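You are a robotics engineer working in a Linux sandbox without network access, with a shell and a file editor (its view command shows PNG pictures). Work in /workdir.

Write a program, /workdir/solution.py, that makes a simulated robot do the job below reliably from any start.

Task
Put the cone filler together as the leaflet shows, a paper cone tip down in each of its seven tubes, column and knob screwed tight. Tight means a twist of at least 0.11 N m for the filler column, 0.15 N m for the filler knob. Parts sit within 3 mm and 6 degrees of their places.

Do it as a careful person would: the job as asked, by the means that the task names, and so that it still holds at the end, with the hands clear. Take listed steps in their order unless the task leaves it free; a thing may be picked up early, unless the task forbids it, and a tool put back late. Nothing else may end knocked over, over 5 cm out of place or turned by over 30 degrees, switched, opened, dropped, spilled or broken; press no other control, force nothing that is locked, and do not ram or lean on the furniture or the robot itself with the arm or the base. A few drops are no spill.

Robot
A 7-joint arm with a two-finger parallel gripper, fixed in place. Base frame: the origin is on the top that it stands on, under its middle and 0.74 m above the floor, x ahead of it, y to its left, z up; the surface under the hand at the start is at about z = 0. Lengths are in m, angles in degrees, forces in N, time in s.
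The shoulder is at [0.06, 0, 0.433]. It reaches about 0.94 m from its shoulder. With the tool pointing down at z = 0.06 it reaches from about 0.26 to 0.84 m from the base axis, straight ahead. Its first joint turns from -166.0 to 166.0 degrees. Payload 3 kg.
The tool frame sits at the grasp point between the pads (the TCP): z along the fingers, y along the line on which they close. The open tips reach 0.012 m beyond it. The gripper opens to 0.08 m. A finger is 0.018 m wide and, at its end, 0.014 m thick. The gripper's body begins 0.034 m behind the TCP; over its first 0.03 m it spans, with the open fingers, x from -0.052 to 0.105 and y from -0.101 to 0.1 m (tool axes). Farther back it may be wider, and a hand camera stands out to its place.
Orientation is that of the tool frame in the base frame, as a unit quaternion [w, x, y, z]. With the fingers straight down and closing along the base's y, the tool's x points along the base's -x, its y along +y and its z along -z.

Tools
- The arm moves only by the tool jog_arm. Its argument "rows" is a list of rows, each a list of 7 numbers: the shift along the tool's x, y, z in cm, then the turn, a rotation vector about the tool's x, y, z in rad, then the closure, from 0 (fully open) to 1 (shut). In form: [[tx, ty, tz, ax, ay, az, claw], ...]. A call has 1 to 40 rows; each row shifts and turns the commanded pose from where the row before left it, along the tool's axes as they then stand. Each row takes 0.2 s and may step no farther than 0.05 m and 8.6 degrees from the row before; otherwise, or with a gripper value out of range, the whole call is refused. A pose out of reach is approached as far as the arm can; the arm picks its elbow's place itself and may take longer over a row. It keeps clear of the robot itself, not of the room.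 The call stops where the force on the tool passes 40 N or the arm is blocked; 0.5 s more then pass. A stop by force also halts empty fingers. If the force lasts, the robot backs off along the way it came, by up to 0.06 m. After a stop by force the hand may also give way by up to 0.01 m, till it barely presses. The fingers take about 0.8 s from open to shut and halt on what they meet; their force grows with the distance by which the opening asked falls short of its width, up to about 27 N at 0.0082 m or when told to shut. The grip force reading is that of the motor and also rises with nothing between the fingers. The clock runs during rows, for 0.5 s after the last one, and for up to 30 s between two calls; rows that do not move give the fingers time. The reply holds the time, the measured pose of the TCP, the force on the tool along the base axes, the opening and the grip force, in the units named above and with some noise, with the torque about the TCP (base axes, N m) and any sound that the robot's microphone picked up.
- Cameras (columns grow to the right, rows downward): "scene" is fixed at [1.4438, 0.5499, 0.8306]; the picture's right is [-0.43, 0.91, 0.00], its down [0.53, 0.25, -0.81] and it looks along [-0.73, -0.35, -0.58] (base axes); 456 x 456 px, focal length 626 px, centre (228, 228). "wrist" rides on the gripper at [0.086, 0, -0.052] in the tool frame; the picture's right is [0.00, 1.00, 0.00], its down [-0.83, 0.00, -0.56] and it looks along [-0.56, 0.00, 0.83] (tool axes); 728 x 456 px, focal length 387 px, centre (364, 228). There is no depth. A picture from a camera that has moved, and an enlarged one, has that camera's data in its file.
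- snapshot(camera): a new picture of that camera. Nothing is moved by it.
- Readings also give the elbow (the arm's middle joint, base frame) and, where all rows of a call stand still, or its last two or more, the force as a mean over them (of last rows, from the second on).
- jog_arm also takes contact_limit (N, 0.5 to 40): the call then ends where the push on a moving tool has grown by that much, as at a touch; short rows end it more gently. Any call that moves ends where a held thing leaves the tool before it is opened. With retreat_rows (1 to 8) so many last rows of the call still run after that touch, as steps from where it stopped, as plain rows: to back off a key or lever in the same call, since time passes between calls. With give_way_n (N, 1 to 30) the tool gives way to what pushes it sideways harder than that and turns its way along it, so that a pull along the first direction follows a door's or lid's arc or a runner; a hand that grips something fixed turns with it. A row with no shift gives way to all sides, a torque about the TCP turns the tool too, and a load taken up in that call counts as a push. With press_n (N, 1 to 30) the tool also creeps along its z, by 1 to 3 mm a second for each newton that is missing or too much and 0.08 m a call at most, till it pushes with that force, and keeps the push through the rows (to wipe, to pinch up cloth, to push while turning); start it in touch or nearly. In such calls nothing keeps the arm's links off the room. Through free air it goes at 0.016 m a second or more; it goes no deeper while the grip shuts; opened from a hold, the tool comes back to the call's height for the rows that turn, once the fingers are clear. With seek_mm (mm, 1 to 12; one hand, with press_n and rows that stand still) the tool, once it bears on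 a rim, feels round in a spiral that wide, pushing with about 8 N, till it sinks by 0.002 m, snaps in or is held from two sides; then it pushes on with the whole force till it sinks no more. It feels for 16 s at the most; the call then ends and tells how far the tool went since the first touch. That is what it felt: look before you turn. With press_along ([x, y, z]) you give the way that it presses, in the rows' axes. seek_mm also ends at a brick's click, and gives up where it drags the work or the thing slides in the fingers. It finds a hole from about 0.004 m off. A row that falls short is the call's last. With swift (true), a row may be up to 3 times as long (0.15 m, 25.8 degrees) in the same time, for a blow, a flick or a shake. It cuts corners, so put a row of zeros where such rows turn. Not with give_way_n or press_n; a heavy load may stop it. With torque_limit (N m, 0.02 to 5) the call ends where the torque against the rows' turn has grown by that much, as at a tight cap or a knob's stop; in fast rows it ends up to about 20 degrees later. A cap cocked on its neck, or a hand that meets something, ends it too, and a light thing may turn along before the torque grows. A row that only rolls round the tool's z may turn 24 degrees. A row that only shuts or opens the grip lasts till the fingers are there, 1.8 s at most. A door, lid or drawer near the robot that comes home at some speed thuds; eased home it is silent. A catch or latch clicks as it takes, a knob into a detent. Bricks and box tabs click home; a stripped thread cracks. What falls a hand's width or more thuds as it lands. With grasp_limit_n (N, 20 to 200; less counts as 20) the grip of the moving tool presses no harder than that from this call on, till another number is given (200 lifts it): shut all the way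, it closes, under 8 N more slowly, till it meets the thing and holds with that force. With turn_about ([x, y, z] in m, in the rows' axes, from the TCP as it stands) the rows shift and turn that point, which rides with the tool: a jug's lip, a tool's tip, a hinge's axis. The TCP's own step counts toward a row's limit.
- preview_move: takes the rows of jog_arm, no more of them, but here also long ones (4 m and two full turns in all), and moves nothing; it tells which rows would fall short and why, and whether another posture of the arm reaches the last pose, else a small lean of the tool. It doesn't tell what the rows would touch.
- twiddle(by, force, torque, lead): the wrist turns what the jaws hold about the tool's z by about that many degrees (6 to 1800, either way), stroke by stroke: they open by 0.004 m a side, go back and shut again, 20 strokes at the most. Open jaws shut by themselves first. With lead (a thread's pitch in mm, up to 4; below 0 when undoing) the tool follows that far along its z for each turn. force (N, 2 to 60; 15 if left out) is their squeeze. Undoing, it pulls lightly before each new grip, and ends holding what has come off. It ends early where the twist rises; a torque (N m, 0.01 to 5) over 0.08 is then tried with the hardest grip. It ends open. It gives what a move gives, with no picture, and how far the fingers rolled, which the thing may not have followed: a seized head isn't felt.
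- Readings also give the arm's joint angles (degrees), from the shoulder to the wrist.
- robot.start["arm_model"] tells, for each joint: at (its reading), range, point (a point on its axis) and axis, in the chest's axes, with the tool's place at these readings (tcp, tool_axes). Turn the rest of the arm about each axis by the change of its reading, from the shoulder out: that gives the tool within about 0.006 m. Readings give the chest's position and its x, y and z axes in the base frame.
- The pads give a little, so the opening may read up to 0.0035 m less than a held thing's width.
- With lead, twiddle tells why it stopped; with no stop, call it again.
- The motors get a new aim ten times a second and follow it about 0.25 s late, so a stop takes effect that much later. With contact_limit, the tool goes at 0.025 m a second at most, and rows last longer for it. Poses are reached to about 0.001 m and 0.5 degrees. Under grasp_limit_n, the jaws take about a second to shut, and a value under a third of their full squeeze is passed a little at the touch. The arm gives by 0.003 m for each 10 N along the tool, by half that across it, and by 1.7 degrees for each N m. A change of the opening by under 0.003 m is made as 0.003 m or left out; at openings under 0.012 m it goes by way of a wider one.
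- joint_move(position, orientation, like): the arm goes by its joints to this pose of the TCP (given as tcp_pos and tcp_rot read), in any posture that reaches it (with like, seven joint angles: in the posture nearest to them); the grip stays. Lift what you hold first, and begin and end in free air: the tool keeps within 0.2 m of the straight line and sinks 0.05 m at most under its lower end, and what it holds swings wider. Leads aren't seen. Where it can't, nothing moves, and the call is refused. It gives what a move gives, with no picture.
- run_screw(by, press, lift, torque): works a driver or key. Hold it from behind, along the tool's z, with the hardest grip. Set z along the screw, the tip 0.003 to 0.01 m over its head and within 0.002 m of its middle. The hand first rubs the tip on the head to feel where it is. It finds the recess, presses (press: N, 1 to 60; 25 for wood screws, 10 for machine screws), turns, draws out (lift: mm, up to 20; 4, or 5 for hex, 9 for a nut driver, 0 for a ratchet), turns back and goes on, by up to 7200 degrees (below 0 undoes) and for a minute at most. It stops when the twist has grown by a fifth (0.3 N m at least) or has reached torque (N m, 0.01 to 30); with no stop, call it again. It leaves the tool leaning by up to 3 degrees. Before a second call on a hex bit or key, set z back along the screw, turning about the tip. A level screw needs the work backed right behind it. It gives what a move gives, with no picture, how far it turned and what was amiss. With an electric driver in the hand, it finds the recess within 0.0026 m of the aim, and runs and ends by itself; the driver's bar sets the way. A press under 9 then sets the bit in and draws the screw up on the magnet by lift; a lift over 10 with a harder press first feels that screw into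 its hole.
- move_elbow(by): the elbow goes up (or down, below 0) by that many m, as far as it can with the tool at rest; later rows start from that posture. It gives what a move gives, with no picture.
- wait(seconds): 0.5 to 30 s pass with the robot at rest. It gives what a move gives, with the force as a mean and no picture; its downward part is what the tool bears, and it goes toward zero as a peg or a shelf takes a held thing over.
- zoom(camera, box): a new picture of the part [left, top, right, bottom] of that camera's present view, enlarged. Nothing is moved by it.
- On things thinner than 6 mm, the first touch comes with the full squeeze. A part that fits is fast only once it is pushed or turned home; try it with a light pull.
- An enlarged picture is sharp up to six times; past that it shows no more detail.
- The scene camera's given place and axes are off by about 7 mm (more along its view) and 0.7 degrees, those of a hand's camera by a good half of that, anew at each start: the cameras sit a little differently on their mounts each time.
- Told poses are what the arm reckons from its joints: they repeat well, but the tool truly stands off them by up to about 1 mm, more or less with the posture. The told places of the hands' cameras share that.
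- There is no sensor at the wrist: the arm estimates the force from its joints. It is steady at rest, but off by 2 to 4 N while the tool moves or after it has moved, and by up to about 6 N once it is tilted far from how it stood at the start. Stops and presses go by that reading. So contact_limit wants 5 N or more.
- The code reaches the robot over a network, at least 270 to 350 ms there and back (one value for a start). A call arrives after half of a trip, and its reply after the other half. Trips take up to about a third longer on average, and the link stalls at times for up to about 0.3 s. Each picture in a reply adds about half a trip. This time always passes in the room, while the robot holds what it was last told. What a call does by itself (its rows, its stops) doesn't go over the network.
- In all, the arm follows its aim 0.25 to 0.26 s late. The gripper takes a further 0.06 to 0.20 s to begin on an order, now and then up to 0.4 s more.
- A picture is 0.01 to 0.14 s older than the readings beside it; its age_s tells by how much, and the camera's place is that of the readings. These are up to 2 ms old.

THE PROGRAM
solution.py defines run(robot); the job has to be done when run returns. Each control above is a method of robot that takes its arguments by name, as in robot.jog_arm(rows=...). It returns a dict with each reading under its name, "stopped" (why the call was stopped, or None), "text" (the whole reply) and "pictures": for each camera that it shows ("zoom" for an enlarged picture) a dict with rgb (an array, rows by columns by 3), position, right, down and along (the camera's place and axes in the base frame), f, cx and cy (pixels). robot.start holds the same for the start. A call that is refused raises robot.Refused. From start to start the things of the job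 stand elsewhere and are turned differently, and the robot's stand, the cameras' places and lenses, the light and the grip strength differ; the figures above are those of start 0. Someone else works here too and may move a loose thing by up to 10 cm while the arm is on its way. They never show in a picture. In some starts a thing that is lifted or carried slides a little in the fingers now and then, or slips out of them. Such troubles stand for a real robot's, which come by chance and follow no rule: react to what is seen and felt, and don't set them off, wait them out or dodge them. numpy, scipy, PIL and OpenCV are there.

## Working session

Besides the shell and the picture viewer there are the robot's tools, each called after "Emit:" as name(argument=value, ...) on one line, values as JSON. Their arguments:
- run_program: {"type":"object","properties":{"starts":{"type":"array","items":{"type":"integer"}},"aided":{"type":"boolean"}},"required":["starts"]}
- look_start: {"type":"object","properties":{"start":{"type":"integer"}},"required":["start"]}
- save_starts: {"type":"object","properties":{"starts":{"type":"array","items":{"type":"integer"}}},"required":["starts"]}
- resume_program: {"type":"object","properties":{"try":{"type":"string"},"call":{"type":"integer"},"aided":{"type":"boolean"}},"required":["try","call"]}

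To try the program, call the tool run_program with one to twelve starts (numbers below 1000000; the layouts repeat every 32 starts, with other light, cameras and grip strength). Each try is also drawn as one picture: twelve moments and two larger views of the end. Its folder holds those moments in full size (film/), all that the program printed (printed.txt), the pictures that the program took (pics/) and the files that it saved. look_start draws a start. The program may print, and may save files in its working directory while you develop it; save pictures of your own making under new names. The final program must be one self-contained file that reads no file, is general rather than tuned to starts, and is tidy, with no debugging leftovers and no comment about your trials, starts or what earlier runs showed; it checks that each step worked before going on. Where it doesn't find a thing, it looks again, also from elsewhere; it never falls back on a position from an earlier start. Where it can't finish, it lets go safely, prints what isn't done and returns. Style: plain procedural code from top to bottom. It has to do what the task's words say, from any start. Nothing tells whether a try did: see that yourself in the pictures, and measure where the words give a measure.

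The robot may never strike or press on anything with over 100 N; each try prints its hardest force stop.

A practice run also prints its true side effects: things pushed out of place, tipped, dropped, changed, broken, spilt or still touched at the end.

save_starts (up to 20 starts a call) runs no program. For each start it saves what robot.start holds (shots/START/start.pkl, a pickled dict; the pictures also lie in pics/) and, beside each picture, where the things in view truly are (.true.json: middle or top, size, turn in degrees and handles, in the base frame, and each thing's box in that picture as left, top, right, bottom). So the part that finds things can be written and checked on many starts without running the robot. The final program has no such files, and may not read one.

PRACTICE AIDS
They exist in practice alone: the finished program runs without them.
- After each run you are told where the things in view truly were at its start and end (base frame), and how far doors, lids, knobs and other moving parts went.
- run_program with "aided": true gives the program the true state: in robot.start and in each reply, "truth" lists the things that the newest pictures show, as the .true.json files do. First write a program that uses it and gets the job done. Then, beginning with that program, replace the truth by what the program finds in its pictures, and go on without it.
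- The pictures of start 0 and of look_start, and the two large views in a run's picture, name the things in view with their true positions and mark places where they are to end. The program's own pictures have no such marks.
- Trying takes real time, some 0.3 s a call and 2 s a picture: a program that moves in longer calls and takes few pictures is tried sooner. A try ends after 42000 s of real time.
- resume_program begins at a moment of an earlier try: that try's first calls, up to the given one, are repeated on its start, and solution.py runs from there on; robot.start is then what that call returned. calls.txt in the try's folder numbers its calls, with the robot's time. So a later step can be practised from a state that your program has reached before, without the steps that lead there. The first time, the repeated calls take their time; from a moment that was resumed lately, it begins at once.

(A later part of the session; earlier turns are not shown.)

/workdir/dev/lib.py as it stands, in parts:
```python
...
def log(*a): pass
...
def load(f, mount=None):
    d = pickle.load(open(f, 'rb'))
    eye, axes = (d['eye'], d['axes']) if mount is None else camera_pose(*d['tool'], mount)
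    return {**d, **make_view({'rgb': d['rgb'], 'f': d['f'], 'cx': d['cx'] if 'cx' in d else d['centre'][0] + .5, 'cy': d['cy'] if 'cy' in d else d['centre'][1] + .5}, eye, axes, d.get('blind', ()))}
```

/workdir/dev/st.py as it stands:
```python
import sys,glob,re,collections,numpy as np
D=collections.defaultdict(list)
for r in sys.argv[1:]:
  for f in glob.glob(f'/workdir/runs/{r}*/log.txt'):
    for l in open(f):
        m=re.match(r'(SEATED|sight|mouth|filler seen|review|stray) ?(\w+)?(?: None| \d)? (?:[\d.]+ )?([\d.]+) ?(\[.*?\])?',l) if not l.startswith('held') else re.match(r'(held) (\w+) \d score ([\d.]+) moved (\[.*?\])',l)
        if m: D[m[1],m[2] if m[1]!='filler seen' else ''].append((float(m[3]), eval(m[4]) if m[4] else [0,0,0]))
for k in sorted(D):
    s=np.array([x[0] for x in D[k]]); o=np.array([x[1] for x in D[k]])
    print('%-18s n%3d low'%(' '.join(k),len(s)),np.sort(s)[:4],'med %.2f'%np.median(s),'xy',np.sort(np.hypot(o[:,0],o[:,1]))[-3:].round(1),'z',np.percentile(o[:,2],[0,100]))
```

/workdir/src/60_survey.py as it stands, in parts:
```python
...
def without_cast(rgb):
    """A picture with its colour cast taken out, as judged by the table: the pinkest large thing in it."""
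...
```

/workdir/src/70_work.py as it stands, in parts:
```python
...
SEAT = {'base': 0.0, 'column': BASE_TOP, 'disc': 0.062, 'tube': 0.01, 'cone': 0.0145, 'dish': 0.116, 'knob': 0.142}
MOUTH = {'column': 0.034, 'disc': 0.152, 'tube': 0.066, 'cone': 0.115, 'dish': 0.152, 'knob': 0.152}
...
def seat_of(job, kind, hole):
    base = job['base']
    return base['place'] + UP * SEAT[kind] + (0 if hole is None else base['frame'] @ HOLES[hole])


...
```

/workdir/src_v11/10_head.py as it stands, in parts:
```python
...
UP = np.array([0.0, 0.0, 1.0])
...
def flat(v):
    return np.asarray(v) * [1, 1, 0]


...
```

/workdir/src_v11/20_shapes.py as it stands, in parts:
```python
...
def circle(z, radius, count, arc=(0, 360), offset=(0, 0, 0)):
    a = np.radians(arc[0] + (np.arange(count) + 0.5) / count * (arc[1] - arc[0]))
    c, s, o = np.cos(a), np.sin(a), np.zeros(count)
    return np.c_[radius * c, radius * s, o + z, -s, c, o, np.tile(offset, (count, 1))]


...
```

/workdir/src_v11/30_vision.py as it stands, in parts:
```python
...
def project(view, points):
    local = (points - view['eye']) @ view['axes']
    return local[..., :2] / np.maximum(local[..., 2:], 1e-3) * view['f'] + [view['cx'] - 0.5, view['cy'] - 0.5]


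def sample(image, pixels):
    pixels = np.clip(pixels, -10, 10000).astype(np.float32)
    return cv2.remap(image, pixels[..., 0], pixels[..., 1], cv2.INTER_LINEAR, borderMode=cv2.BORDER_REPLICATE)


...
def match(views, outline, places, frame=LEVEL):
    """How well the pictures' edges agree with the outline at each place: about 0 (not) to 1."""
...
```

Emit:
run_program(starts=[81,113,83,104])

```text
start 81: the program ran to its end; ended at 1389 s after 627 calls; force stops 0; side effects: none; picture: runs/071_start81/film.png
truly, at the start (base frame, m): filler base middle [0.303, 0.411, 0.017], turned -152.0 degrees; guide disc middle [0.496, 0.516, 0.011], turned -134.0 degrees; cone tube middle [0.484, 0.719, 0.059], turned -148.0 degrees; paper cone middle [0.13, 0.351, 0.061], turned -139.0 degrees; cone tube middle [0.448, 0.697, 0.059], turned -148.0 degrees; paper cone middle [0.099, 0.324, 0.061], turned -139.0 degrees; cone tube middle [0.413, 0.675, 0.059], turned -148.0 degrees; paper cone middle [0.067, 0.296, 0.061], turned -139.0 degrees; cone tube middle [0.377, 0.653, 0.059], turned -148.0 degrees; paper cone middle [0.035, 0.268, 0.061], turned -139.0 degrees; cone tube middle [0.493, 0.666, 0.059], turned -148.0 degrees; paper cone middle [0.147, 0.3, 0.061], turned -139.0 degrees; cone tube middle [0.457, 0.644, 0.059], turned -148.0 degrees; paper cone middle [0.116, 0.272, 0.061], turned -139.0 degrees; cone tube middle [0.421, 0.621, 0.059], turned -148.0 degrees; paper cone middle [0.084, 0.244, 0.061], turned -139.0 degrees
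truly, at the end (base frame, m): filler base middle [0.303, 0.411, 0.017], turned -152.0 degrees; guide disc middle [0.303, 0.411, 0.073], turned -155.0 degrees; cone tube middle [0.345, 0.402, 0.063], turned 37.0 degrees; paper cone middle [0.336, 0.439, 0.069], turned -151.0 degrees; cone tube middle [0.322, 0.372, 0.063], turned -10.0 degrees; paper cone middle [0.303, 0.454, 0.069], turned 164.0 degrees; paper cone middle [0.261, 0.401, 0.069], turned -159.0 degrees; cone tube middle [0.304, 0.454, 0.063], turned -66.0 degrees; paper cone middle [0.322, 0.373, 0.069], turned 128.0 degrees; cone tube middle [0.285, 0.373, 0.063], turned -178.0 degrees; paper cone middle [0.269, 0.437, 0.069], turned -80.0 degrees; cone tube middle [0.27, 0.438, 0.063], turned 38.0 degrees; paper cone middle [0.284, 0.372, 0.069], turned -107.0 degrees; cone tube middle [0.337, 0.438, 0.063], turned -90.0 degrees; paper cone middle [0.345, 0.403, 0.069], turned 176.0 degrees; filling dish middle [0.303, 0.411, 0.129], turned -109.0 degrees
Setback: a tube or a cone is missing from the filler
Setback: no cone was found
Setback: the dish is not where it was
The cone filler is put together.

start 113: the program ran to its end; ended at 1141 s after 507 calls; force stops 0; side effects: none; picture: runs/071_start113/film.png
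truly, at the start (base frame, m): filler base middle [0.303, 0.411, 0.017], turned -152.0 degrees; guide disc middle [0.496, 0.516, 0.011], turned -134.0 degrees; cone tube middle [0.484, 0.719, 0.059], turned -148.0 degrees; paper cone middle [0.13, 0.351, 0.061], turned -139.0 degrees; cone tube middle [0.448, 0.697, 0.059], turned -148.0 degrees; paper cone middle [0.099, 0.324, 0.061], turned -139.0 degrees; cone tube middle [0.413, 0.675, 0.059], turned -148.0 degrees; paper cone middle [0.067, 0.296, 0.061], turned -139.0 degrees; cone tube middle [0.377, 0.653, 0.059], turned -148.0 degrees; paper cone middle [0.035, 0.268, 0.061], turned -139.0 degrees; cone tube middle [0.493, 0.666, 0.059], turned -148.0 degrees; paper cone middle [0.147, 0.3, 0.061], turned -139.0 degrees; cone tube middle [0.457, 0.644, 0.059], turned -148.0 degrees; paper cone middle [0.116, 0.272, 0.061], turned -139.0 degrees; cone tube middle [0.421, 0.621, 0.059], turned -148.0 degrees; paper cone middle [0.084, 0.244, 0.061], turned -139.0 degrees
truly, at the end (base frame, m): filler base middle [0.304, 0.41, 0.017], turned -153.0 degrees; guide disc middle [0.303, 0.41, 0.073], turned -154.0 degrees; cone tube middle [0.345, 0.402, 0.063], turned 28.0 degrees; paper cone middle [0.337, 0.436, 0.069], turned -151.0 degrees; cone tube middle [0.323, 0.372, 0.063], turned -12.0 degrees; paper cone middle [0.303, 0.451, 0.069], turned -115.0 degrees; paper cone middle [0.261, 0.4, 0.069], turned -163.0 degrees; cone tube middle [0.302, 0.452, 0.063], turned -67.0 degrees; paper cone middle [0.322, 0.372, 0.069], turned 127.0 degrees; cone tube middle [0.286, 0.371, 0.063], turned -158.0 degrees; paper cone middle [0.27, 0.436, 0.069], turned -123.0 degrees; cone tube middle [0.269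, 0.436, 0.063], turned 41.0 degrees; paper cone middle [0.286, 0.372, 0.069], turned -139.0 degrees; cone tube middle [0.336, 0.437, 0.063], turned -91.0 degrees; paper cone middle [0.345, 0.399, 0.069], turned 180.0 degrees; filling dish middle [0.303, 0.41, 0.129], turned 152.0 degrees
The cone filler is put together.

start 83: the program ran to its end; ended at 1079 s after 487 calls; force stops 0; side effects: none; picture: runs/071_start83/film.png
truly, at the start (base frame, m): filler base middle [0.373, 0.267, 0.017], turned -47.0 degrees; guide disc middle [0.231, 0.148, 0.011], turned 57.0 degrees; cone tube middle [0.253, -0.059, 0.059], turned 46.0 degrees; paper cone middle [0.658, 0.31, 0.061], turned 56.0 degrees; cone tube middle [0.282, -0.029, 0.059], turned 46.0 degrees; paper cone middle [0.682, 0.345, 0.061], turned 56.0 degrees; cone tube middle [0.311, 0.001, 0.059], turned 46.0 degrees; paper cone middle [0.706, 0.38, 0.061], turned 56.0 degrees; cone tube middle [0.341, 0.031, 0.059], turned 46.0 degrees; paper cone middle [0.729, 0.414, 0.061], turned 56.0 degrees; cone tube middle [0.231, -0.009, 0.059], turned 46.0 degrees; paper cone middle [0.629, 0.356, 0.061], turned 56.0 degrees; cone tube middle [0.261, 0.021, 0.059], turned 46.0 degrees; paper cone middle [0.653, 0.39, 0.061], turned 56.0 degrees; cone tube middle [0.29, 0.051, 0.059], turned 46.0 degrees; paper cone middle [0.676, 0.425, 0.061], turned 56.0 degrees
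truly, at the end (base frame, m): filler base middle [0.373, 0.267, 0.017], turned -47.0 degrees; guide disc middle [0.373, 0.267, 0.073], turned 53.0 degrees; cone tube middle [0.394, 0.228, 0.063], turned 61.0 degrees; paper cone middle [0.373, 0.309, 0.069], turned 123.0 degrees; cone tube middle [0.332, 0.256, 0.063], turned 168.0 degrees; paper cone middle [0.332, 0.255, 0.069], turned 49.0 degrees; cone tube middle [0.372, 0.31, 0.063], turned 174.0 degrees; paper cone middle [0.393, 0.228, 0.069], turned -18.0 degrees; cone tube middle [0.406, 0.295, 0.063], turned 65.0 degrees; paper cone middle [0.416, 0.259, 0.069], turned 67.0 degrees; cone tube middle [0.415, 0.259, 0.063], turned 110.0 degrees; paper cone middle [0.406, 0.295, 0.069], turned 59.0 degrees; cone tube middle [0.356, 0.227, 0.063], turned -19.0 degrees; paper cone middle [0.339, 0.293, 0.069], turned 43.0 degrees; paper cone middle [0.357, 0.227, 0.069], turned 170.0 degrees; filling dish middle [0.373, 0.267, 0.129], turned 99.0 degrees
The cone filler is put together.

start 104: the program ran to its end; ended at 1237 s after 535 calls; force stops 0; side effects: none; picture: runs/071_start104/film.png
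truly, at the start (base frame, m): filler base middle [0.09, -0.528, 0.017], turned -68.0 degrees; guide disc middle [0.025, -0.762, 0.011], turned -12.0 degrees; cone tube middle [0.193, -0.829, 0.059], turned 78.0 degrees; paper cone middle [0.201, -0.327, 0.061], turned 99.0 degrees; cone tube middle [0.202, -0.788, 0.059], turned 78.0 degrees; paper cone middle [0.194, -0.285, 0.061], turned 99.0 degrees; cone tube middle [0.211, -0.747, 0.059], turned 78.0 degrees; paper cone middle [0.188, -0.244, 0.061], turned 99.0 degrees; cone tube middle [0.22, -0.706, 0.059], turned 78.0 degrees; paper cone middle [0.182, -0.202, 0.061], turned 99.0 degrees; cone tube middle [0.149, -0.798, 0.059], turned 78.0 degrees; paper cone middle [0.148, -0.314, 0.061], turned 99.0 degrees; cone tube middle [0.158, -0.757, 0.059], turned 78.0 degrees; paper cone middle [0.142, -0.272, 0.061], turned 99.0 degrees; cone tube middle [0.167, -0.716, 0.059], turned 78.0 degrees; paper cone middle [0.135, -0.231, 0.061], turned 99.0 degrees
truly, at the end (base frame, m): filler base middle [0.09, -0.528, 0.017], turned -69.0 degrees; guide disc middle [0.09, -0.528, 0.073], turned -70.0 degrees; cone tube middle [0.127, -0.55, 0.063], turned -118.0 degrees; paper cone middle [0.13, -0.514, 0.069], turned 134.0 degrees; cone tube middle [0.061, -0.559, 0.063], turned -70.0 degrees; paper cone middle [0.068, -0.492, 0.069], turned -18.0 degrees; cone tube middle [0.067, -0.492, 0.063], turned -175.0 degrees; paper cone middle [0.06, -0.559, 0.069], turned 71.0 degrees; cone tube middle [0.104, -0.487, 0.063], turned -87.0 degrees; paper cone middle [0.126, -0.552, 0.069], turned 69.0 degrees; cone tube middle [0.096, -0.57, 0.063], turned -128.0 degrees; paper cone middle [0.104, -0.488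, 0.069], turned 147.0 degrees; cone tube middle [0.048, -0.524, 0.063], turned -162.0 degrees; paper cone middle [0.048, -0.523, 0.069], turned 74.0 degrees; cone tube middle [0.13, -0.513, 0.063], turned 52.0 degrees; paper cone middle [0.094, -0.57, 0.069], turned 95.0 degrees
Setback: the disc is not where it was
The cone filler is put together.
```

```bash
cd /workdir; grep -n "review\|TROUBLE\|filler 0\|stray\|STEP knob\|STEP dish\|SEATED cone\|sight knob\|held knob\|sight dish" runs/071_start81/log.txt | cut -c1-160; echo; grep -n "knob" runs/071_start113/log.txt | cut -c1-160; python3 dev/st.py 071
```

```text
72:sight knob 0.93 [0.2, -0.4, 0.0] [396.5, 317.4, 0.0]
75:sight knob 0.87 [0.5, -0.1, 0.0] [397.0, 317.3, 0.0]
88:held knob 2 score 0.81 moved [1.0, 0.4, 3.3] turned [-0.   0.9  0. ] offset [1.3, 0.4, 23.7] SLID
538:SEATED cone 0.84 [-1.8, 1.4, -0.0] 10.3
574:SEATED cone 0.93 [-1.8, 0.0, -0.4] 10.3
609:SEATED cone 0.89 [-1.0, -0.8, -0.1] 10.3
646:SEATED cone 0.85 [-1.0, -0.2, -0.2] 10.3
682:SEATED cone 0.9 [-0.1, -0.6, -0.3] 10.3
719:SEATED cone 0.95 [-0.3, 1.5, -0.4] 10.3
754:SEATED cone 0.97 [-1.5, 0.6, -0.3] 10.3
767:filler 0.6 [-0.2, 0.5, 0.1] 0.8
768:review tube 0 0.71 [-1.0, 1.5, 0.0]
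769:review tube 1 0.69 [-0.5, 0.5, 0.0]
770:review tube 2 0.64 [-0.5, 0.0, 0.0]
771:review tube 3 0.59 [0.0, 0.0, 0.0]
772:review tube 4 0.62 [0.5, 0.5, 0.0]
773:review tube 5 0.64 [0.0, 0.5, 0.0]
774:review tube 6 0.68 [0.0, 1.0, 0.0]
775:review cone 0 0.85 [-1.0, 0.0, 0.0]
776:review cone 1 0.84 [-1.5, -1.0, 0.0]
777:review cone 2 0.76 [-1.0, -0.5, 0.0]
778:review cone 3 0.78 [-0.5, -0.5, -1.0]
779:review cone 4 0.77 [0.0, -1.0, 0.0]
780:review cone 5 0.86 [-0.5, 0.5, -1.0]
781:review cone 6 0.83 [-1.5, -0.5, 0.0]
807:filler 0.59 [-0.1, 0.1, -0.1] 1.0
808:review tube 0 0.69 [-1.0, 1.0, 0.0]
809:review tube 1 0.66 [-0.5, 0.0, 0.0]
810:review tube 2 0.63 [-0.5, 0.0, 0.0]
811:review tube 3 0.58 [0.5, 0.0, 0.0]
812:review tube 4 0.59 [0.5, 0.5, 0.0]
813:review tube 5 0.6 [0.5, 0.0, 0.0]
814:review tube 6 0.64 [0.0, 0.5, -1.0]
815:review cone 0 0.84 [-1.0, 0.5, -1.0]
816:review cone 1 0.82 [-1.5, -0.5, 0.0]
817:review cone 2 0.76 [-1.5, -0.5, -1.0]
818:review cone 3 0.82 [-1.5, -0.5, 0.0]
819:review cone 4 0.76 [-0.5, -1.0, 0.0]
820:review cone 5 0.84 [-1.0, 0.5, -1.0]
821:review cone 6 0.79 [-1.0, -0.5, 0.0]
839:stray knob 0.85 [283.3, 571.9, 12.5] False
846:stray cone 0.21 [527.4, 323.5, 54.5] False
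853:stray cone 0.33 [251.1, 278.7, 54.5] False
858:TROUBLE no cone was found
884:filler 0.59 [-0.2, 0.3, -0.1] 0.9
885:review tube 0 0.68 [-1.5, 1.0, 0.0]
886:review tube 1 0.66 [-0.5, 0.5, 0.0]
887:review tube 2 0.6 [-0.5, 0.0, 0.0]
888:review tube 3 0.58 [0.0, 0.0, 0.0]
889:review tube 4 0.59 [0.5, 0.5, 0.0]
890:review tube 5 0.61 [0.0, 0.5, 0.0]
891:review tube 6 0.67 [-0.5, 0.5, 0.0]
892:review cone 0 0.83 [-0.5, 1.0, -1.0]
893:review cone 1 0.79 [-1.5, -0.5, -1.0]
894:review cone 2 0.77 [-1.0, -0.5, -1.0]
895:review cone 3 0.78 [-1.5, 0.0, -1.0]
896:review cone 4 0.79 [-0.5, -1.5, -1.0]
897:review cone 5 0.81 [-0.5, 0.5, -1.0]
898:review cone 6 0.81 [-0.5, 0.5, -2.0]
899:review dish None 0.39 [-0.5, 0.5, -10.0]
908:stray knob 0.84 [283.2, 572.0, 12.5] False
921:filler 0.6 [-0.3, 0.3, -0.0] 0.8
922:review tube 0 0.73 [-1.0, 1.0, 0.0]
923:review tube 1 0.69 [-0.5, 0.0, 0.0]
924:review tube 2 0.65 [-0.5, 0.0, 0.0]
925:review tube 3 0.58 [0.5, -0.5, 0.0]
926:review tube 4 0.62 [0.5, 0.5, 0.0]
927:review tube 5 0.65 [0.0, 0.0, 0.0]
928:review tube 6 0.69 [-0.5, 0.5, 0.0]
929:review cone 0 0.91 [-1.0, 0.5, -1.0]
930:review cone 1 0.82 [-1.5, -0.5, -1.0]
931:review cone 2 0.78 [-1.0, -1.0, -1.0]
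932:review cone 3 0.78 [-1.5, 0.0, -1.0]
933:review cone 4 0.81 [-0.5, -1.0, -1.0]
934:review cone 5 0.86 [-0.5, 1.0, -1.0]
935:review cone 6 0.87 [-0.5, 0.0, -1.0]
936:STEP dish None
946:sight dish 0.78 [-0.8, 0.8, -0.0] [242.3, 215.5, -0.0]
949:sight dish 0.04 [2.6, 4.0, 0.0] [244.9, 219.6, -0.0]
950:TROUBLE the dish is not where it was
978:filler 0.59 [-0.1, 0.3, -0.6] 0.7
979:review dish None 0.26 [-2.0, -0.5, -7.0]
988:stray knob 0.81 [283.3, 572.0, 12.5] False
992:STEP dish None
1013:sight dish 0.83 [-2.9, 0.6, -0.0] [225.9, 138.1, -0.0]
1016:sight dish 0.82 [0.3, 0.1, -0.0] [226.2, 138.2, -0.0]
1039:STEP knob None
1047:sight knob 0.91 [0.6, -0.3, 0.0] [283.9, 571.6, -0.0]
1050:sight knob 0.89 [-0.0, -0.1, 0.0] [283.9, 571.5, -0.0]
1059:held knob 1 score 0.71 moved [-0.1, 0.1, -0.4] turned [ 0.  0. -0.] offset [-0.6, 0.1, 20.0] 

45:knob [0.91, 0.44] [[394.6, 316.1, 0.0]]
72:sight knob 0.93 [2.5, 1.0, 0.0] [397.1, 317.1, 0.0]
75:sight knob 0.89 [-0.1, -0.1, 0.0] [397.1, 316.9, 0.0]
86:held knob 1 score 0.68 moved [-0.0, -0.2, -0.1] turned [-0.  0.  0.] offset [-0.4, -0.2, 19.6] 
802:STEP knob None
810:sight knob 0.9 [-0.9, -0.5, 0.0] [282.8, 570.4, 0.0]
813:sight knob 0.85 [-0.2, -0.1, 0.0] [282.6, 570.3, 0.0]
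822:held knob 1 score 0.69 moved [-0.1, -0.3, -0.4] turned [ 0.  0. -0.] offset [-0.0, -0.3, 20.0] 
862:SEATED knob 0.79 [0.6, -1.8, 1.1] 12.0
863:MARK knob 503 cpu 73
SEATED column      n  4 low [0.65 0.66 0.67 0.75] med 0.67 xy [0.4 0.4 1. ] z [-0.6 -0.1]
SEATED cone        n 28 low [0.84 0.84 0.85 0.86] med 0.93 xy [2.3 2.3 2.3] z [-0.5  0. ]
SEATED disc        n  4 low [0.83 0.84 0.84 0.87] med 0.84 xy [0.5 0.6 0.7] z [0.5 1.7]
SEATED dish        n  4 low [0.67 0.69 0.73 0.77] med 0.71 xy [0.7 0.8 0.9] z [-1.  -0.1]
SEATED knob        n  4 low [0.76 0.79 0.83 0.85] med 0.81 xy [0.7 1.4 1.9] z [0.9 2.2]
SEATED tube        n 28 low [0.64 0.66 0.67 0.67] med 0.72 xy [1.5 1.6 1.6] z [-0.7  1.5]
filler seen        n  8 low [0.   0.   0.91 0.95] med 0.96 xy [0. 0. 0.] z [0. 0.]
held column        n  8 low [0.56 0.57 0.6  0.64] med 0.64 xy [0.5 0.7 0.8] z [0.2 1. ]
held cone          n 28 low [0.46 0.49 0.52 0.53] med 0.64 xy [1.1 1.2 1.3] z [-0.3  0.9]
held disc          n  4 low [0.67 0.71 0.73 0.8 ] med 0.72 xy [0.3 0.3 1.8] z [-1.   0.5]
held dish          n  4 low [0.68 0.71 0.76 0.79] med 0.73 xy [0.2 0.4 0.8] z [0.3 0.6]
held knob          n  6 low [0.68 0.69 0.71 0.76] med 0.73 xy [0.3 0.4 1.1] z [-0.6  3.3]
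held tube          n 56 low [0.47 0.47 0.49 0.5 ] med 0.64 xy [1.1 1.4 1.7] z [-0.8  2.8]
mouth base         n  8 low [0.89 0.89 0.92 0.93] med 0.94 xy [0.3 0.3 0.5] z [-0.5  0.6]
mouth disc         n 56 low [0.39 0.45 0.47 0.47] med 0.69 xy [1.3 1.4 1.6] z [0.  1.9]
mouth dish         n  4 low [0.6  0.64 0.64 0.75] med 0.64 xy [0.5 0.9 1. ] z [-1.1 -0.3]
mouth tube         n 28 low [0.68 0.68 0.69 0.69] med 0.78 xy [1.4 1.5 1.6] z [-0.3  1.5]
review cone        n 49 low [0.76 0.76 0.76 0.77] med 0.86 xy [1.6 1.6 1.8] z [-2.  0.]
review disc        n  1 low [0.16] med 0.16 xy [3.4] z [-12. -12.]
review dish        n  2 low [0.26 0.39] med 0.33 xy [0.7 2.1] z [-10.  -7.]
review tube        n 49 low [0.58 0.58 0.58 0.59] med 0.68 xy [1.4 1.8 1.8] z [-1.  0.]
sight column       n  8 low [0.55 0.59 0.61 0.62] med 0.66 xy [0.5 1.2 4.4] z [0. 0.]
sight cone         n 56 low [0.6  0.72 0.73 0.73] med 0.82 xy [1.9 2.1 3.1] z [0. 0.]
sight disc         n  9 low [0.17 0.87 0.88 0.9 ] med 0.90 xy [2.1 2.2 6.3] z [0. 0.]
sight dish         n 10 low [0.04 0.78 0.79 0.81] med 0.82 xy [2.1 3.  4.8] z [-0.1  0. ]
sight knob         n 12 low [0.85 0.87 0.89 0.89] med 0.90 xy [1.  1.5 2.7] z [0. 0.]
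sight tube         n 56 low [0.59 0.67 0.67 0.68] med 0.76 xy [1.2 1.3 1.9] z [0. 0.]
stray cone         n  2 low [0.21 0.33] med 0.27 xy [375.1 618.7] z [54.5 54.5]
stray knob         n  4 low [0.81 0.84 0.85 0.93] med 0.84 xy [638.2 638.3 638.3] z [12.5 12.5]
```

```bash
cd /workdir; grep -H "^review cone" runs/0[4-7]*/log.txt | awk '{split($1,a,"/"); print $4, a[2], $3, $5,$6,$7}' | sort -n | awk '$1<0.8' | cut -c1-70 | awk '{printf "%s | ", $0; if (NR%3==0) print ""}'; echo; grep -H "^review tube" runs/0[4-7]*/log.txt | awk '{split($1,a,"/"); print $4, a[2], $3, $5,$6,$7}' | sort -n | awk '$1<0.58' | awk '{printf "%s ", $1}'
```

```text
0.33 042_start13 2 [1.0, -3.0, -7.0] | 0.37 042_start13 2 [2.0, -1.0, -11.0] | 0.37 043_start40 0 [-3.0, -0.5, -6.0] | 
0.38 043_start44 4 [2.5, -1.0, -10.0] | 0.38 044_start45 2 [-1.5, 1.0, -11.0] | 0.39 042_start13 0 [0.5, -0.5, -10.0] | 
0.39 043_start44 4 [3.0, -0.5, -10.0] | 0.39 044_start45 2 [-2.0, 0.5, -11.0] | 0.39 044_start45 2 [-2.0, 0.5, -11.0] | 
0.4 043_start40 0 [-3.0, -2.0, -5.0] | 0.41 043_start40 0 [-3.0, -0.5, -6.0] | 0.41 044_start33 4 [-1.0, -1.5, -9.0] | 
0.41 044_start33 6 [0.0, -1.0, -12.0] | 0.42 042_start15 2 [-1.5, 2.0, -12.0] | 0.42 043_start40 1 [-0.5, -1.0, -9.0] | 
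0.42 043_start44 4 [1.5, 1.5, -8.0] | 0.42 044_start45 1 [3.0, 0.5, -12.0] | 0.42 044_start45 1 [3.0, 0.5, -12.0] | 
0.42 044_start45 1 [3.5, -2.5, -10.0] | 0.43 042_start13 6 [0.0, -0.5, -12.0] | 0.43 044_start45 1 [-0.5, 0.0, -7.0] | 
0.44 044_start45 1 [-0.5, -1.0, -12.0] | 0.44 056_start139 6 [1.0, 3.0, -5.0] | 0.45 041_start11 6 [-1.0, 0.0, -11.0] | 
0.45 042_start14 6 [-2.5, -3.0, -12.0] | 0.45 042_start36 2 [-0.5, -3.0, -6.0] | 0.45 043_start44 1 [0.0, 3.0, -9.0] | 
0.45 043_start44 4 [-2.5, 1.0, -11.0] | 0.45 044_start33 0 [-3.5, 0.5, -6.0] | 0.46 041_start1 4 [-1.0, -2.5, -11.0] | 
0.46 042_start13 3 [-1.0, -0.5, -11.0] | 0.46 042_start13 3 [-1.0, 0.5, -11.0] | 0.46 043_start39 4 [-1.0, -2.0, -10.0] | 
0.46 043_start40 1 [0.5, 2.0, -11.0] | 0.46 043_start44 1 [1.0, 3.0, -11.0] | 0.46 043_start44 2 [-2.0, 1.5, -10.0] | 
0.46 043_start44 5 [0.5, -1.0, -11.0] | 0.46 043_start44 5 [1.0, -1.0, -10.0] | 0.46 043_start44 5 [1.0, -1.0, -12.0] | 
0.46 056_start168 0 [1.0, 1.0, -11.0] | 0.47 042_start13 6 [1.5, -1.0, -10.0] | 0.47 042_start32 2 [3.0, 0.0, -10.0] | 
0.47 043_start44 1 [0.5, 1.5, -9.0] | 0.47 043_start44 1 [1.0, 1.5, -10.0] | 0.47 043_start44 5 [1.5, -1.0, -11.0] | 
0.47 044_start34 0 [1.5, 2.5, -7.0] | 0.47 044_start45 5 [0.0, -0.5, -7.0] | 0.48 042_start15 1 [-0.5, -1.0, -11.0] | 
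0.48 042_start36 2 [1.0, -1.0, -12.0] | 0.48 043_start37 1 [1.0, 0.5, -10.0] | 0.48 043_start39 2 [-1.5, 0.5, -11.0] | 
0.48 050_start71 2 [-1.5, 0.5, -12.0] | 0.49 043_start39 1 [-1.5, -3.0, -6.0] | 0.49 043_start40 4 [-0.5, -0.5, -10.0] | 
0.49 043_start40 5 [-0.5, 0.0, -10.0] | 0.49 043_start44 2 [-1.5, 1.5, -9.0] | 0.49 044_start33 5 [-0.5, -1.0, -9.0] | 
0.49 044_start45 5 [0.0, -0.5, -8.0] | 0.5 042_start14 0 [0.5, 1.5, -11.0] | 0.5 042_start15 1 [1.0, -3.0, -6.0] | 
0.5 043_start35 0 [0.0, 0.5, -12.0] | 0.5 043_start40 4 [-0.5, -1.0, -11.0] | 0.5 043_start40 5 [0.0, -0.5, -10.0] | 
0.51 041_start1 0 [-2.0, -1.0, -7.0] | 0.51 042_start32 2 [0.0, 2.0, -12.0] | 0.51 043_start35 0 [0.5, 1.0, -10.0] | 
0.51 043_start37 1 [0.0, 1.5, -11.0] | 0.51 043_start39 1 [-0.5, -3.0, -6.0] | 0.51 043_start44 2 [-2.0, 1.5, -10.0] | 
0.51 043_start44 6 [3.0, 0.5, -10.0] | 0.51 044_start45 3 [-1.0, 0.0, -10.0] | 0.51 050_start46 3 [-2.0, 1.0, -11.0] | 
0.51 056_start143 1 [0.0, -2.0, -9.0] | 0.52 042_start12 4 [-2.0, -1.0, -11.0] | 0.52 042_start15 1 [-0.5, -1.0, -11.0] | 
0.52 042_start15 2 [-1.5, 1.5, -11.0] | 0.52 043_start37 5 [-0.5, -1.5, -8.0] | 0.52 043_start39 1 [0.5, -1.0, -10.0] | 
0.52 043_start39 2 [-2.5, -1.0, -12.0] | 0.52 043_start44 2 [-2.0, 1.5, -10.0] | 0.52 044_start38 0 [1.5, 0.5, -11.0] | 
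0.52 044_start38 0 [1.5, 1.0, -10.0] | 0.52 044_start38 0 [1.5, 2.0, -11.0] | 0.52 044_start41 0 [1.0, 0.5, -12.0] | 
0.52 044_start41 2 [-0.5, 1.0, -12.0] | 0.52 044_start45 0 [-0.5, 0.0, -12.0] | 0.52 044_start45 5 [-1.0, -1.0, -10.0] | 
0.52 050_start43 0 [1.0, 0.0, -12.0] | 0.52 050_start71 2 [-1.5, -1.0, -11.0] | 0.53 041_start11 4 [-1.0, -1.0, -12.0] | 
0.53 042_start12 4 [-2.0, -0.5, -12.0] | 0.53 042_start14 4 [-2.0, 0.0, -11.0] | 0.53 042_start15 1 [0.0, -1.0, -12.0] | 
0.53 042_start15 5 [-2.5, -1.0, -12.0] | 0.53 044_start33 3 [-2.0, 0.5, -9.0] | 0.53 044_start38 0 [1.5, 0.5, -11.0] | 
0.53 044_start45 0 [1.0, 0.5, -9.0] | 0.53 044_start45 3 [-2.0, 0.0, -10.0] | 0.53 050_start43 0 [1.0, 0.0, -12.0] | 
0.53 050_start43 0 [1.0, 0.0, -12.0] | 0.53 050_start46 3 [-1.0, 0.5, -8.0] | 0.53 050_start46 3 [-1.0, 1.0, -9.0] | 
0.53 050_start46 3 [-1.5, 0.0, -7.0] | 0.53 050_start46 3 [-1.5, 1.0, -11.0] | 0.53 057_start37 6 [2.5, 1.0, -11.0] | 
0.54 041_start1 1 [0.5, 1.0, -11.0] | 0.54 041_start1 2 [0.0, -0.5, -10.0] | 0.54 041_start11 5 [0.0, -1.0, -12.0] | 
0.54 042_start13 4 [-1.0, 0.0, -11.0] | 0.54 042_start14 3 [-2.0, 1.0, -10.0] | 0.54 042_start15 2 [-0.5, 2.0, -11.0] | 
0.54 042_start15 2 [-0.5, 2.0, -12.0] | 0.54 043_start37 5 [-0.5, -1.0, -9.0] | 0.54 043_start37 6 [1.5, 0.0, -12.0] | 
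0.54 043_start44 0 [1.5, 2.5, -10.0] | 0.54 044_start34 4 [-1.0, -0.5, -9.0] | 0.54 044_start45 0 [1.0, 0.0, -9.0] | 
0.54 044_start45 2 [-1.0, 1.0, -10.0] | 0.54 050_start43 0 [1.0, 0.0, -12.0] | 0.54 050_start43 0 [1.0, 0.5, -12.0] | 
0.54 050_start46 3 [-2.0, 0.5, -8.0] | 0.54 056_start143 1 [-2.5, -1.0, -7.0] | 0.54 056_start46 0 [1.0, 0.5, -11.0] | 
0.54 056_start46 3 [-1.0, 0.5, -11.0] | 0.54 056_start46 4 [-1.5, -1.0, -11.0] | 0.54 057_start37 5 [0.5, -1.5, -10.0] | 
0.54 057_start37 6 [1.5, 0.5, -12.0] | 0.55 041_start11 1 [1.0, -1.0, -12.0] | 0.55 042_start13 4 [-1.0, -0.5, -11.0] | 
0.55 042_start32 6 [3.0, 0.5, -11.0] | 0.55 042_start32 6 [3.0, 0.5, -12.0] | 0.55 043_start35 1 [0.0, 1.5, -11.0] | 
0.55 044_start34 3 [-1.5, 1.0, -10.0] | 0.55 044_start34 6 [0.0, 0.0, -12.0] | 0.55 044_start38 0 [1.5, 0.5, -11.0] | 
0.55 044_start41 5 [0.0, -1.5, -11.0] | 0.55 044_start45 0 [0.0, 0.5, -11.0] | 0.55 044_start45 0 [1.0, 0.0, -9.0] | 
0.55 044_start45 2 [-1.0, 1.0, -9.0] | 0.55 044_start45 3 [-1.5, 0.0, -10.0] | 0.55 050_start43 0 [0.5, 1.0, -10.0] | 
0.55 050_start46 3 [-1.5, 0.0, -9.0] | 0.55 050_start67 0 [2.0, 0.0, -11.0] | 0.55 057_start168 0 [1.0, 0.5, -12.0] | 
0.55 057_start37 6 [2.0, 0.0, -12.0] | 0.56 042_start12 2 [-0.5, 1.0, -10.0] | 0.56 042_start13 5 [0.0, -1.0, -10.0] | 
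0.56 042_start15 0 [0.0, 1.0, -12.0] | 0.56 042_start15 0 [1.0, -0.5, -10.0] | 0.56 042_start36 3 [-1.5, 0.5, -12.0] | 
0.56 043_start39 0 [1.0, 0.5, -11.0] | 0.56 043_start44 3 [-2.0, -0.5, -11.0] | 0.56 043_start44 6 [2.0, 0.5, -12.0] | 
0.56 043_start44 6 [2.0, 0.5, -12.0] | 0.56 043_start44 6 [3.0, 0.5, -10.0] | 0.56 044_start33 2 [-0.5, 2.0, -9.0] | 
0.56 044_start34 5 [1.0, -1.5, -11.0] | 0.56 044_start45 5 [-1.0, -1.5, -10.0] | 0.56 050_start43 0 [1.0, 0.5, -12.0] | 
0.56 050_start46 0 [1.0, 0.5, -10.0] | 0.56 050_start46 0 [1.5, 0.5, -10.0] | 0.56 050_start67 0 [1.5, -0.5, -12.0] | 
0.56 050_start67 0 [1.5, 0.0, -11.0] | 0.56 050_start67 0 [1.5, 0.5, -11.0] | 0.56 050_start67 0 [2.0, 0.5, -12.0] | 
0.56 056_start139 4 [-1.0, -1.5, -11.0] | 0.56 056_start168 0 [1.0, 1.0, -12.0] | 0.56 056_start168 1 [0.0, 1.5, -11.0] | 
0.57 042_start12 2 [-0.5, 1.0, -10.0] | 0.57 043_start44 0 [1.0, -1.0, -6.0] | 0.57 043_start44 3 [-2.0, 0.0, -10.0] | 
0.57 044_start34 2 [-1.0, 1.5, -10.0] | 0.57 044_start45 0 [0.0, 0.0, -12.0] | 0.57 044_start45 5 [-1.0, -1.5, -10.0] | 
0.57 050_start43 3 [-1.5, -0.5, -9.0] | 0.57 050_start43 4 [-0.5, -1.0, -12.0] | 0.57 050_start43 4 [-1.0, -1.5, -11.0] | 
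0.57 050_start46 0 [1.0, 0.5, -11.0] | 0.57 050_start46 0 [1.0, 1.0, -11.0] | 0.57 056_start143 3 [-0.5, -1.5, -12.0] | 
0.57 056_start143 5 [0.0, -0.5, -9.0] | 0.57 057_start37 5 [0.0, -1.0, -9.0] | 0.58 041_start11 3 [-2.0, -0.5, -12.0] | 
0.58 042_start12 0 [1.5, -1.5, -10.0] | 0.58 043_start37 6 [1.5, -0.5, -11.0] | 0.58 043_start44 3 [-2.0, -0.5, -10.0] | 
0.58 050_start43 1 [0.5, 1.5, -11.0] | 0.58 050_start43 3 [-1.5, 0.0, -9.0] | 0.58 050_start43 4 [-1.0, -1.0, -11.0] | 
0.58 050_start43 4 [-1.0, -1.0, -11.0] | 0.58 050_start43 4 [-1.5, -1.5, -11.0] | 0.58 050_start46 0 [1.0, 0.5, -11.0] | 
0.58 050_start46 0 [1.5, 0.5, -11.0] | 0.58 050_start46 0 [1.5, 0.5, -11.0] | 0.58 050_start46 0 [1.5, 1.0, -10.0] | 
0.58 050_start46 1 [0.0, 1.0, -9.0] | 0.58 050_start71 4 [-1.0, -1.0, -9.0] | 0.58 050_start71 6 [0.5, -3.0, -9.0] | 
0.58 056_start139 5 [0.5, 0.0, -12.0] | 0.58 056_start168 4 [-0.5, -0.5, -12.0] | 0.58 056_start168 4 [-1.0, -0.5, -12.0] | 
0.59 042_start12 5 [-1.0, -1.5, -8.0] | 0.59 042_start14 2 [-0.5, 2.0, -11.0] | 0.59 042_start15 0 [0.5, 0.0, -12.0] | 
0.59 042_start15 4 [-0.5, -0.5, -12.0] | 0.59 042_start15 4 [-0.5, -0.5, -12.0] | 0.59 042_start15 5 [-0.5, -1.0, -11.0] | 
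0.59 042_start15 5 [-1.0, -0.5, -10.0] | 0.59 042_start36 6 [1.0, -1.5, -11.0] | 0.59 043_start39 0 [1.0, 2.0, -12.0] | 
0.59 044_start41 3 [-1.5, 0.0, -11.0] | 0.59 044_start41 4 [-1.0, -1.5, -10.0] | 0.59 044_start41 6 [1.5, 0.0, -12.0] | 
0.59 050_start43 1 [-0.5, 1.5, -11.0] | 0.59 050_start43 3 [-1.5, -0.5, -9.0] | 0.59 050_start43 5 [0.0, -1.0, -11.0] | 
0.59 050_start43 5 [0.0, -1.0, -12.0] | 0.59 050_start46 0 [1.5, 0.5, -11.0] | 0.59 050_start46 0 [1.5, 1.0, -11.0] | 
0.59 050_start46 2 [0.0, 1.5, -9.0] | 0.59 050_start46 4 [-1.0, -0.5, -10.0] | 0.59 050_start71 0 [1.5, 0.5, -10.0] | 
0.59 050_start71 4 [-1.0, -1.0, -9.0] | 0.6 042_start12 5 [-1.5, -1.5, -8.0] | 0.6 042_start13 5 [1.0, -1.0, -10.0] | 
0.6 042_start15 0 [0.0, 1.0, -12.0] | 0.6 042_start15 3 [-1.0, 0.5, -12.0] | 0.6 042_start15 5 [-0.5, -0.5, -12.0] | 
0.6 042_start32 5 [1.0, -0.5, -9.0] | 0.6 042_start36 6 [1.0, -1.5, -11.0] | 0.6 043_start37 2 [-1.0, 1.5, -12.0] | 
0.6 043_start37 2 [-1.5, 1.0, -11.0] | 0.6 044_start45 3 [-1.5, 0.0, -10.0] | 0.6 044_start45 4 [-1.0, -0.5, -12.0] | 
0.6 044_start45 4 [-1.5, -0.5, -10.0] | 0.6 050_start43 2 [-1.0, 1.0, -10.0] | 0.6 050_start43 3 [-1.5, 0.0, -9.0] | 
0.6 050_start43 5 [-0.5, -1.0, -10.0] | 0.6 050_start46 0 [1.5, 0.5, -11.0] | 0.6 050_start46 2 [-0.5, 1.0, -10.0] | 
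0.6 050_start46 4 [-1.0, -0.5, -10.0] | 0.6 050_start46 4 [-1.5, -0.5, -11.0] | 0.6 050_start71 6 [1.0, -1.0, -12.0] | 
0.6 056_start143 2 [-1.0, 1.0, -10.0] | 0.6 056_start143 4 [-0.5, -1.5, -12.0] | 0.6 056_start168 3 [-1.0, 0.5, -11.0] | 
0.6 056_start168 5 [0.0, -0.5, -12.0] | 0.61 041_start1 3 [-1.0, -0.5, -10.0] | 0.61 042_start15 3 [-1.0, 0.0, -12.0] | 
0.61 042_start15 4 [-0.5, 0.0, -11.0] | 0.61 042_start15 4 [0.0, -0.5, -11.0] | 0.61 042_start32 0 [2.0, 1.0, -11.0] | 
0.61 042_start32 3 [0.0, 0.0, -10.0] | 0.61 042_start32 3 [0.0, 0.5, -10.0] | 0.61 042_start32 5 [0.5, -1.0, -10.0] | 
0.61 042_start36 0 [1.5, 0.5, -12.0] | 0.61 043_start39 3 [-1.0, -0.5, -10.0] | 0.61 043_start39 3 [0.0, -1.0, -10.0] | 
0.61 044_start45 3 [-0.5, 0.5, -12.0] | 0.61 044_start45 4 [-1.5, 0.0, -10.0] | 0.61 044_start45 4 [-1.5, 0.0, -11.0] | 
0.61 044_start45 4 [-1.5, 0.0, -11.0] | 0.61 050_start43 1 [0.5, 1.5, -11.0] | 0.61 050_start43 2 [-1.0, 1.0, -12.0] | 
0.61 050_start43 3 [-2.0, 0.0, -9.0] | 0.61 050_start43 5 [0.0, -1.5, -10.0] | 0.61 050_start46 2 [0.0, 1.5, -10.0] | 
0.61 050_start46 4 [-1.0, -0.5, -10.0] | 0.61 050_start46 4 [-1.0, -1.0, -10.0] | 0.61 056_start143 2 [-2.0, 0.0, -10.0] | 
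0.61 056_start46 2 [-1.0, 1.0, -9.0] | 0.62 041_start11 2 [-1.0, 0.5, -11.0] | 0.62 042_start15 0 [0.0, 0.5, -12.0] | 
0.62 042_start15 3 [-0.5, 1.0, -12.0] | 0.62 042_start15 3 [-1.0, 0.0, -12.0] | 0.62 042_start36 4 [-0.5, -1.5, -11.0] | 
0.62 043_start40 3 [-1.0, -0.5, -9.0] | 0.62 050_start43 1 [0.5, 1.5, -11.0] | 0.62 050_start43 1 [0.5, 1.5, -11.0] | 
0.62 050_start43 2 [-1.0, 0.5, -11.0] | 0.62 050_start43 2 [-1.0, 0.5, -11.0] | 0.62 050_start46 2 [-1.0, 1.5, -8.0] | 
0.62 050_start46 2 [-1.0, 1.5, -9.0] | 0.62 050_start46 2 [0.5, 1.5, -10.0] | 0.62 050_start71 6 [1.0, 0.0, -11.0] | 
0.62 056_start46 1 [0.5, 1.5, -10.0] | 0.62 057_start37 5 [0.0, -2.0, -7.0] | 0.62 057_start47 5 [1.0, -1.0, -12.0] | 
0.63 042_start14 5 [-1.0, -0.5, -11.0] | 0.63 043_start44 3 [-2.0, 0.0, -11.0] | 0.63 050_start43 2 [-1.5, 0.5, -11.0] | 
0.63 050_start43 5 [0.0, -1.0, -12.0] | 0.63 050_start46 0 [0.5, 2.0, -11.0] | 0.63 050_start46 1 [0.5, 2.0, -11.0] | 
0.63 050_start46 2 [-0.5, 1.0, -8.0] | 0.63 050_start46 2 [-0.5, 1.5, -8.0] | 0.63 050_start46 2 [-1.0, 1.5, -9.0] | 
0.63 050_start71 3 [-0.5, -0.5, -10.0] | 0.63 050_start71 4 [-1.0, 0.0, 0.0] | 0.63 050_start71 6 [1.5, 0.0, -12.0] | 
0.63 056_start139 3 [-1.5, 0.0, -9.0] | 0.63 056_start168 5 [0.0, -1.0, -12.0] | 0.63 057_start37 4 [-1.5, -1.0, -10.0] | 
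0.63 057_start37 4 [-2.0, -1.0, -9.0] | 0.64 042_start32 0 [2.0, 0.5, -10.0] | 0.64 042_start36 0 [1.0, 1.0, -12.0] | 
0.64 042_start36 5 [1.5, -1.0, -12.0] | 0.64 043_start39 6 [1.0, 0.0, -11.0] | 0.64 050_start46 1 [0.5, 1.5, -10.0] | 
0.64 050_start46 1 [0.5, 1.5, -10.0] | 0.64 050_start46 2 [-0.5, 1.5, -9.0] | 0.64 050_start71 3 [-0.5, -0.5, -10.0] | 
0.64 056_start168 1 [0.0, 1.0, -12.0] | 0.64 056_start168 3 [-1.5, -0.5, -10.0] | 0.64 057_start168 1 [0.0, 1.0, -12.0] | 
0.65 042_start36 1 [0.0, 1.0, -12.0] | 0.65 043_start37 4 [-1.5, -1.0, -10.0] | 0.65 043_start37 4 [-2.0, 0.0, -11.0] | 
0.65 043_start39 5 [1.0, -1.5, -9.0] | 0.65 043_start40 3 [-1.0, 0.0, -9.0] | 0.65 050_start46 1 [1.0, 0.5, -12.0] | 
0.65 050_start46 1 [1.0, 0.5, -12.0] | 0.65 050_start46 1 [1.5, 0.5, -12.0] | 0.65 050_start46 1 [1.5, 0.5, -12.0] | 
0.65 050_start71 5 [0.5, -1.0, -11.0] | 0.65 050_start71 5 [1.0, -1.0, -11.0] | 0.65 056_start143 0 [1.0, 0.0, -11.0] | 
0.65 056_start168 2 [-0.5, 1.0, -11.0] | 0.65 057_start47 6 [1.5, -0.5, -12.0] | 0.66 042_start32 0 [2.0, 1.5, -10.0] | 
0.66 043_start37 3 [-1.0, 1.0, -12.0] | 0.66 043_start40 2 [-1.0, 1.0, -11.0] | 0.66 050_start46 1 [1.0, 0.5, -12.0] | 
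0.67 042_start12 3 [-1.0, 0.0, -10.0] | 0.67 042_start12 6 [1.5, -1.5, -10.0] | 0.68 042_start12 3 [-1.0, -0.5, -10.0] | 
0.68 042_start12 6 [2.0, -1.5, -10.0] | 0.68 042_start32 4 [1.0, -1.0, -12.0] | 0.68 056_start168 2 [-1.0, 0.5, -11.0] | 
0.69 042_start32 4 [0.0, 0.5, -12.0] | 0.69 043_start40 2 [-0.5, 1.0, -12.0] | 0.7 043_start44 0 [0.0, 3.0, 0.0] | 
0.7 050_start46 1 [1.0, 1.0, -10.0] | 0.7 056_start143 0 [0.0, 0.5, -12.0] | 0.7 056_start46 5 [0.0, -1.5, -10.0] | 
0.7 057_start37 4 [-0.5, -1.0, -12.0] | 0.73 043_start37 3 [-1.0, 1.0, -12.0] | 0.76 071_start81 2 [-1.0, -0.5, 0.0] | 
0.76 071_start81 2 [-1.5, -0.5, -1.0] | 0.76 071_start81 4 [-0.5, -1.0, 0.0] | 0.77 043_start37 0 [2.0, 0.0, -10.0] | 
0.77 071_start81 2 [-1.0, -0.5, -1.0] | 0.77 071_start81 4 [0.0, -1.0, 0.0] | 0.78 042_start13 1 [-1.0, -0.5, -1.0] | 
0.78 062_start17 0 [-1.0, -0.5, -1.0] | 0.78 062_start17 1 [-0.5, 0.5, -1.0] | 0.78 071_start81 2 [-1.0, -1.0, -1.0] | 
0.78 071_start81 3 [-0.5, -0.5, -1.0] | 0.78 071_start81 3 [-1.5, 0.0, -1.0] | 0.78 071_start81 3 [-1.5, 0.0, -1.0] | 
0.79 042_start13 0 [-0.5, 0.5, -2.0] | 0.79 044_start33 0 [0.0, 1.0, -1.0] | 0.79 062_start17 3 [-0.5, -0.5, -1.0] | 
0.79 062_start17 4 [-1.0, 0.0, -2.0] | 0.79 062_start17 5 [-0.5, -1.0, -1.0] | 0.79 071_start81 1 [-1.5, -0.5, -1.0] | 
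0.79 071_start81 4 [-0.5, -1.5, -1.0] | 0.79 071_start81 6 [-1.0, -0.5, 0.0] | 
0.07 0.07 0.07 0.08 0.08 0.08 0.08 0.08 0.08 0.08 0.08 0.08 0.08 0.08 0.08 0.09 0.09 0.09 0.09 0.09 0.09 0.09 0.09 0.09 0.09 0.09 0.09 0.09 0.09 0.09 0.09 0.09 0.09 0.09 0.09 0.09 0.09 0.1 0.1 0.1 0.1 0.1 0.1 0.1 0.1 0.1 0.1 0.1 0.1 0.1 0.1 0.1 0.1 0.1 0.1 0.1 0.1 0.1 0.1 0.1 0.1 0.1 0.1 0.1 0.1 0.1 0.1 0.1 0.1 0.1 0.1 0.1 0.11 0.11 0.11 0.11 0.11 0.11 0.11 0.11 0.11 0.11 0.11 0.11 0.11 0.11 0.11 0.11 0.11 0.11 0.11 0.11 0.11 0.11 0.11 0.11 0.11 0.11 0.11 0.11 0.11 0.11 0.11 0.11 0.11 0.11 0.11 0.11 0.11 0.11 0.11 0.11 0.11 0.12 0.12 0.12 0.12 0.12 0.12 0.12 0.12 0.12 0.12 0.12 0.12 0.12 0.12 0.12 0.12 0.12 0.12 0.12 0.12 0.12 0.12 0.12 0.12 0.12 0.12 0.12 0.12 0.13 0.13 0.13 0.13 0.13 0.13 0.13 0.13 0.13 0.13 0.13 0.13 0.13 0.13 0.13 0.13 0.13 0.13 0.13 0.13 0.13 0.13 0.13 0.13 0.13 0.13 0.14 0.14 0.14 0.14 0.14 0.14 0.14 0.14 0.14 0.14 0.14 0.14 0.14 0.14 0.14 0.14 0.14 0.14 0.14 0.15 0.15 0.15 0.15 0.15 0.15 0.15 0.15 0.15 0.15 0.15 0.15 0.15 0.15 0.15 0.15 0.16 0.16 0.16 0.16 0.16 0.16 0.16 0.16 0.16 0.16 0.16 0.16 0.16 0.16 0.16 0.16 0.16 0.16 0.16 0.17 0.17 0.17 0.17 0.17 0.17 0.17 0.17 0.17 0.17 0.17 0.18 0.18 0.18 0.18 0.18 0.18 0.18 0.18 0.18 0.18 0.19 0.19 0.19 0.19 0.19 0.19 0.19 0.19 0.19 0.19 0.19 0.2 0.2 0.2 0.2 0.2 0.2 0.2 0.21 0.21 0.21 0.21 0.21 0.21 0.22 0.22 0.22 0.22 0.22 0.23 0.23 0.23 0.23 0.24 0.24 0.25 0.27 0.3 0.32 0.38 0.39 0.45 0.52 0.55 0.55 0.57 0.57 
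```

```bash
cd /workdir/dev; export OMP_NUM_THREADS=1 OPENBLAS_NUM_THREADS=1; cat > q4.py <<'EOF'
from lib import *
import re
from multiprocessing import Pool
def blocks(r):
    looks=[];out=[];cur=None
    for l in open(r+'/log.txt'):
        if l.startswith('  look'): looks.append(int(l.split()[1]))
        elif l.startswith('filler 0'): cur={'looks':looks[-3:],'tube':{},'cone':{}}; out.append(cur)
        elif l.startswith('review tube') or l.startswith('review cone'):
            m=re.match(r'review (\w+) (\d) ([\d.]+) (\[.*\])',l); cur[m[1]][int(m[2])]=(float(m[3]),np.array(eval(m[4]))/1000)
    return [b for b in out if b['cone']]
def one(r):
    res=[]
    try: B=blocks(r)
    except Exception: return res
    for b in B[:3]:
        vs=[load(r+'/%03d_look.pkl'%k) for k in b['looks']]
        base=[p for p in vs[-1]['parts'] if p['kind']=='base'][0]; job={'base':base}
        cast=[without_cast(v['rgb']) for v in vs]
        for h,(s,d) in b['cone'].items():
            seat=flat(seat_of(job,'tube',h)+b['tube'][h][1])+UP*SEAT['cone']
            top=seat+(flat(d) if d[2]>-0.004 else 0)
            pts=np.vstack([circle(0.109,r_,12)[:,:3] for r_ in (0.002,0.004)])+top
            rim=circle(MOUTH['cone'],0.0087,16,)[:,:3]+flat(seat)
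            c=np.vstack([sample(im,project(v,pts)[None])[0] for v,im in zip(vs,cast)])
            t=np.vstack([sample(im,project(v,rim)[None])[0] for v,im in zip(vs,cast)])
            res.append((r.split('/')[-1],h,s,d[2],np.median(c[:,2]/c[:,0]),np.median(t[:,2]/t[:,0])))
    return res
if __name__=='__main__':
    cv2.setNumThreads(1)
    with Pool(2) as p: R=sum(p.map(one,[r for k in ('043','050','056','057','062','071') for r in sorted(glob.glob(f'/workdir/runs/{k}_*'))]),[])
    pickle.dump(R,open('/workdir/tmp/q4.pkl','wb'))
    F=np.array([r[2:] for r in R if r[3]>-0.004 and r[2]>0.75]); E=np.array([r[2:] for r in R if r[3]<=-0.004])
    q=[0,1,10,50,90,99,100]
    for n,A in (('filled',F),('empty',E)): print(n,len(A),np.percentile(A[:,2],q).round(2),np.percentile(A[:,2]/A[:,3],q).round(2))
    print([r for r in R if r[3]>-0.004 and r[2]<=0.75])
EOF
timeout 570 python3 q4.py
```

```text
filled 273 [0.16 0.16 0.21 0.29 0.43 0.6  0.75] [0.16 0.16 0.2  0.29 0.44 0.63 1.04]
empty 127 [0.55 0.7  0.81 1.01 1.09 1.16 1.17] [0.77 0.9  0.95 1.   1.04 1.22 1.38]
[('043_start44', 0, 0.7, np.float64(0.0), np.float32(0.22256607), np.float32(1.0382111))]
```

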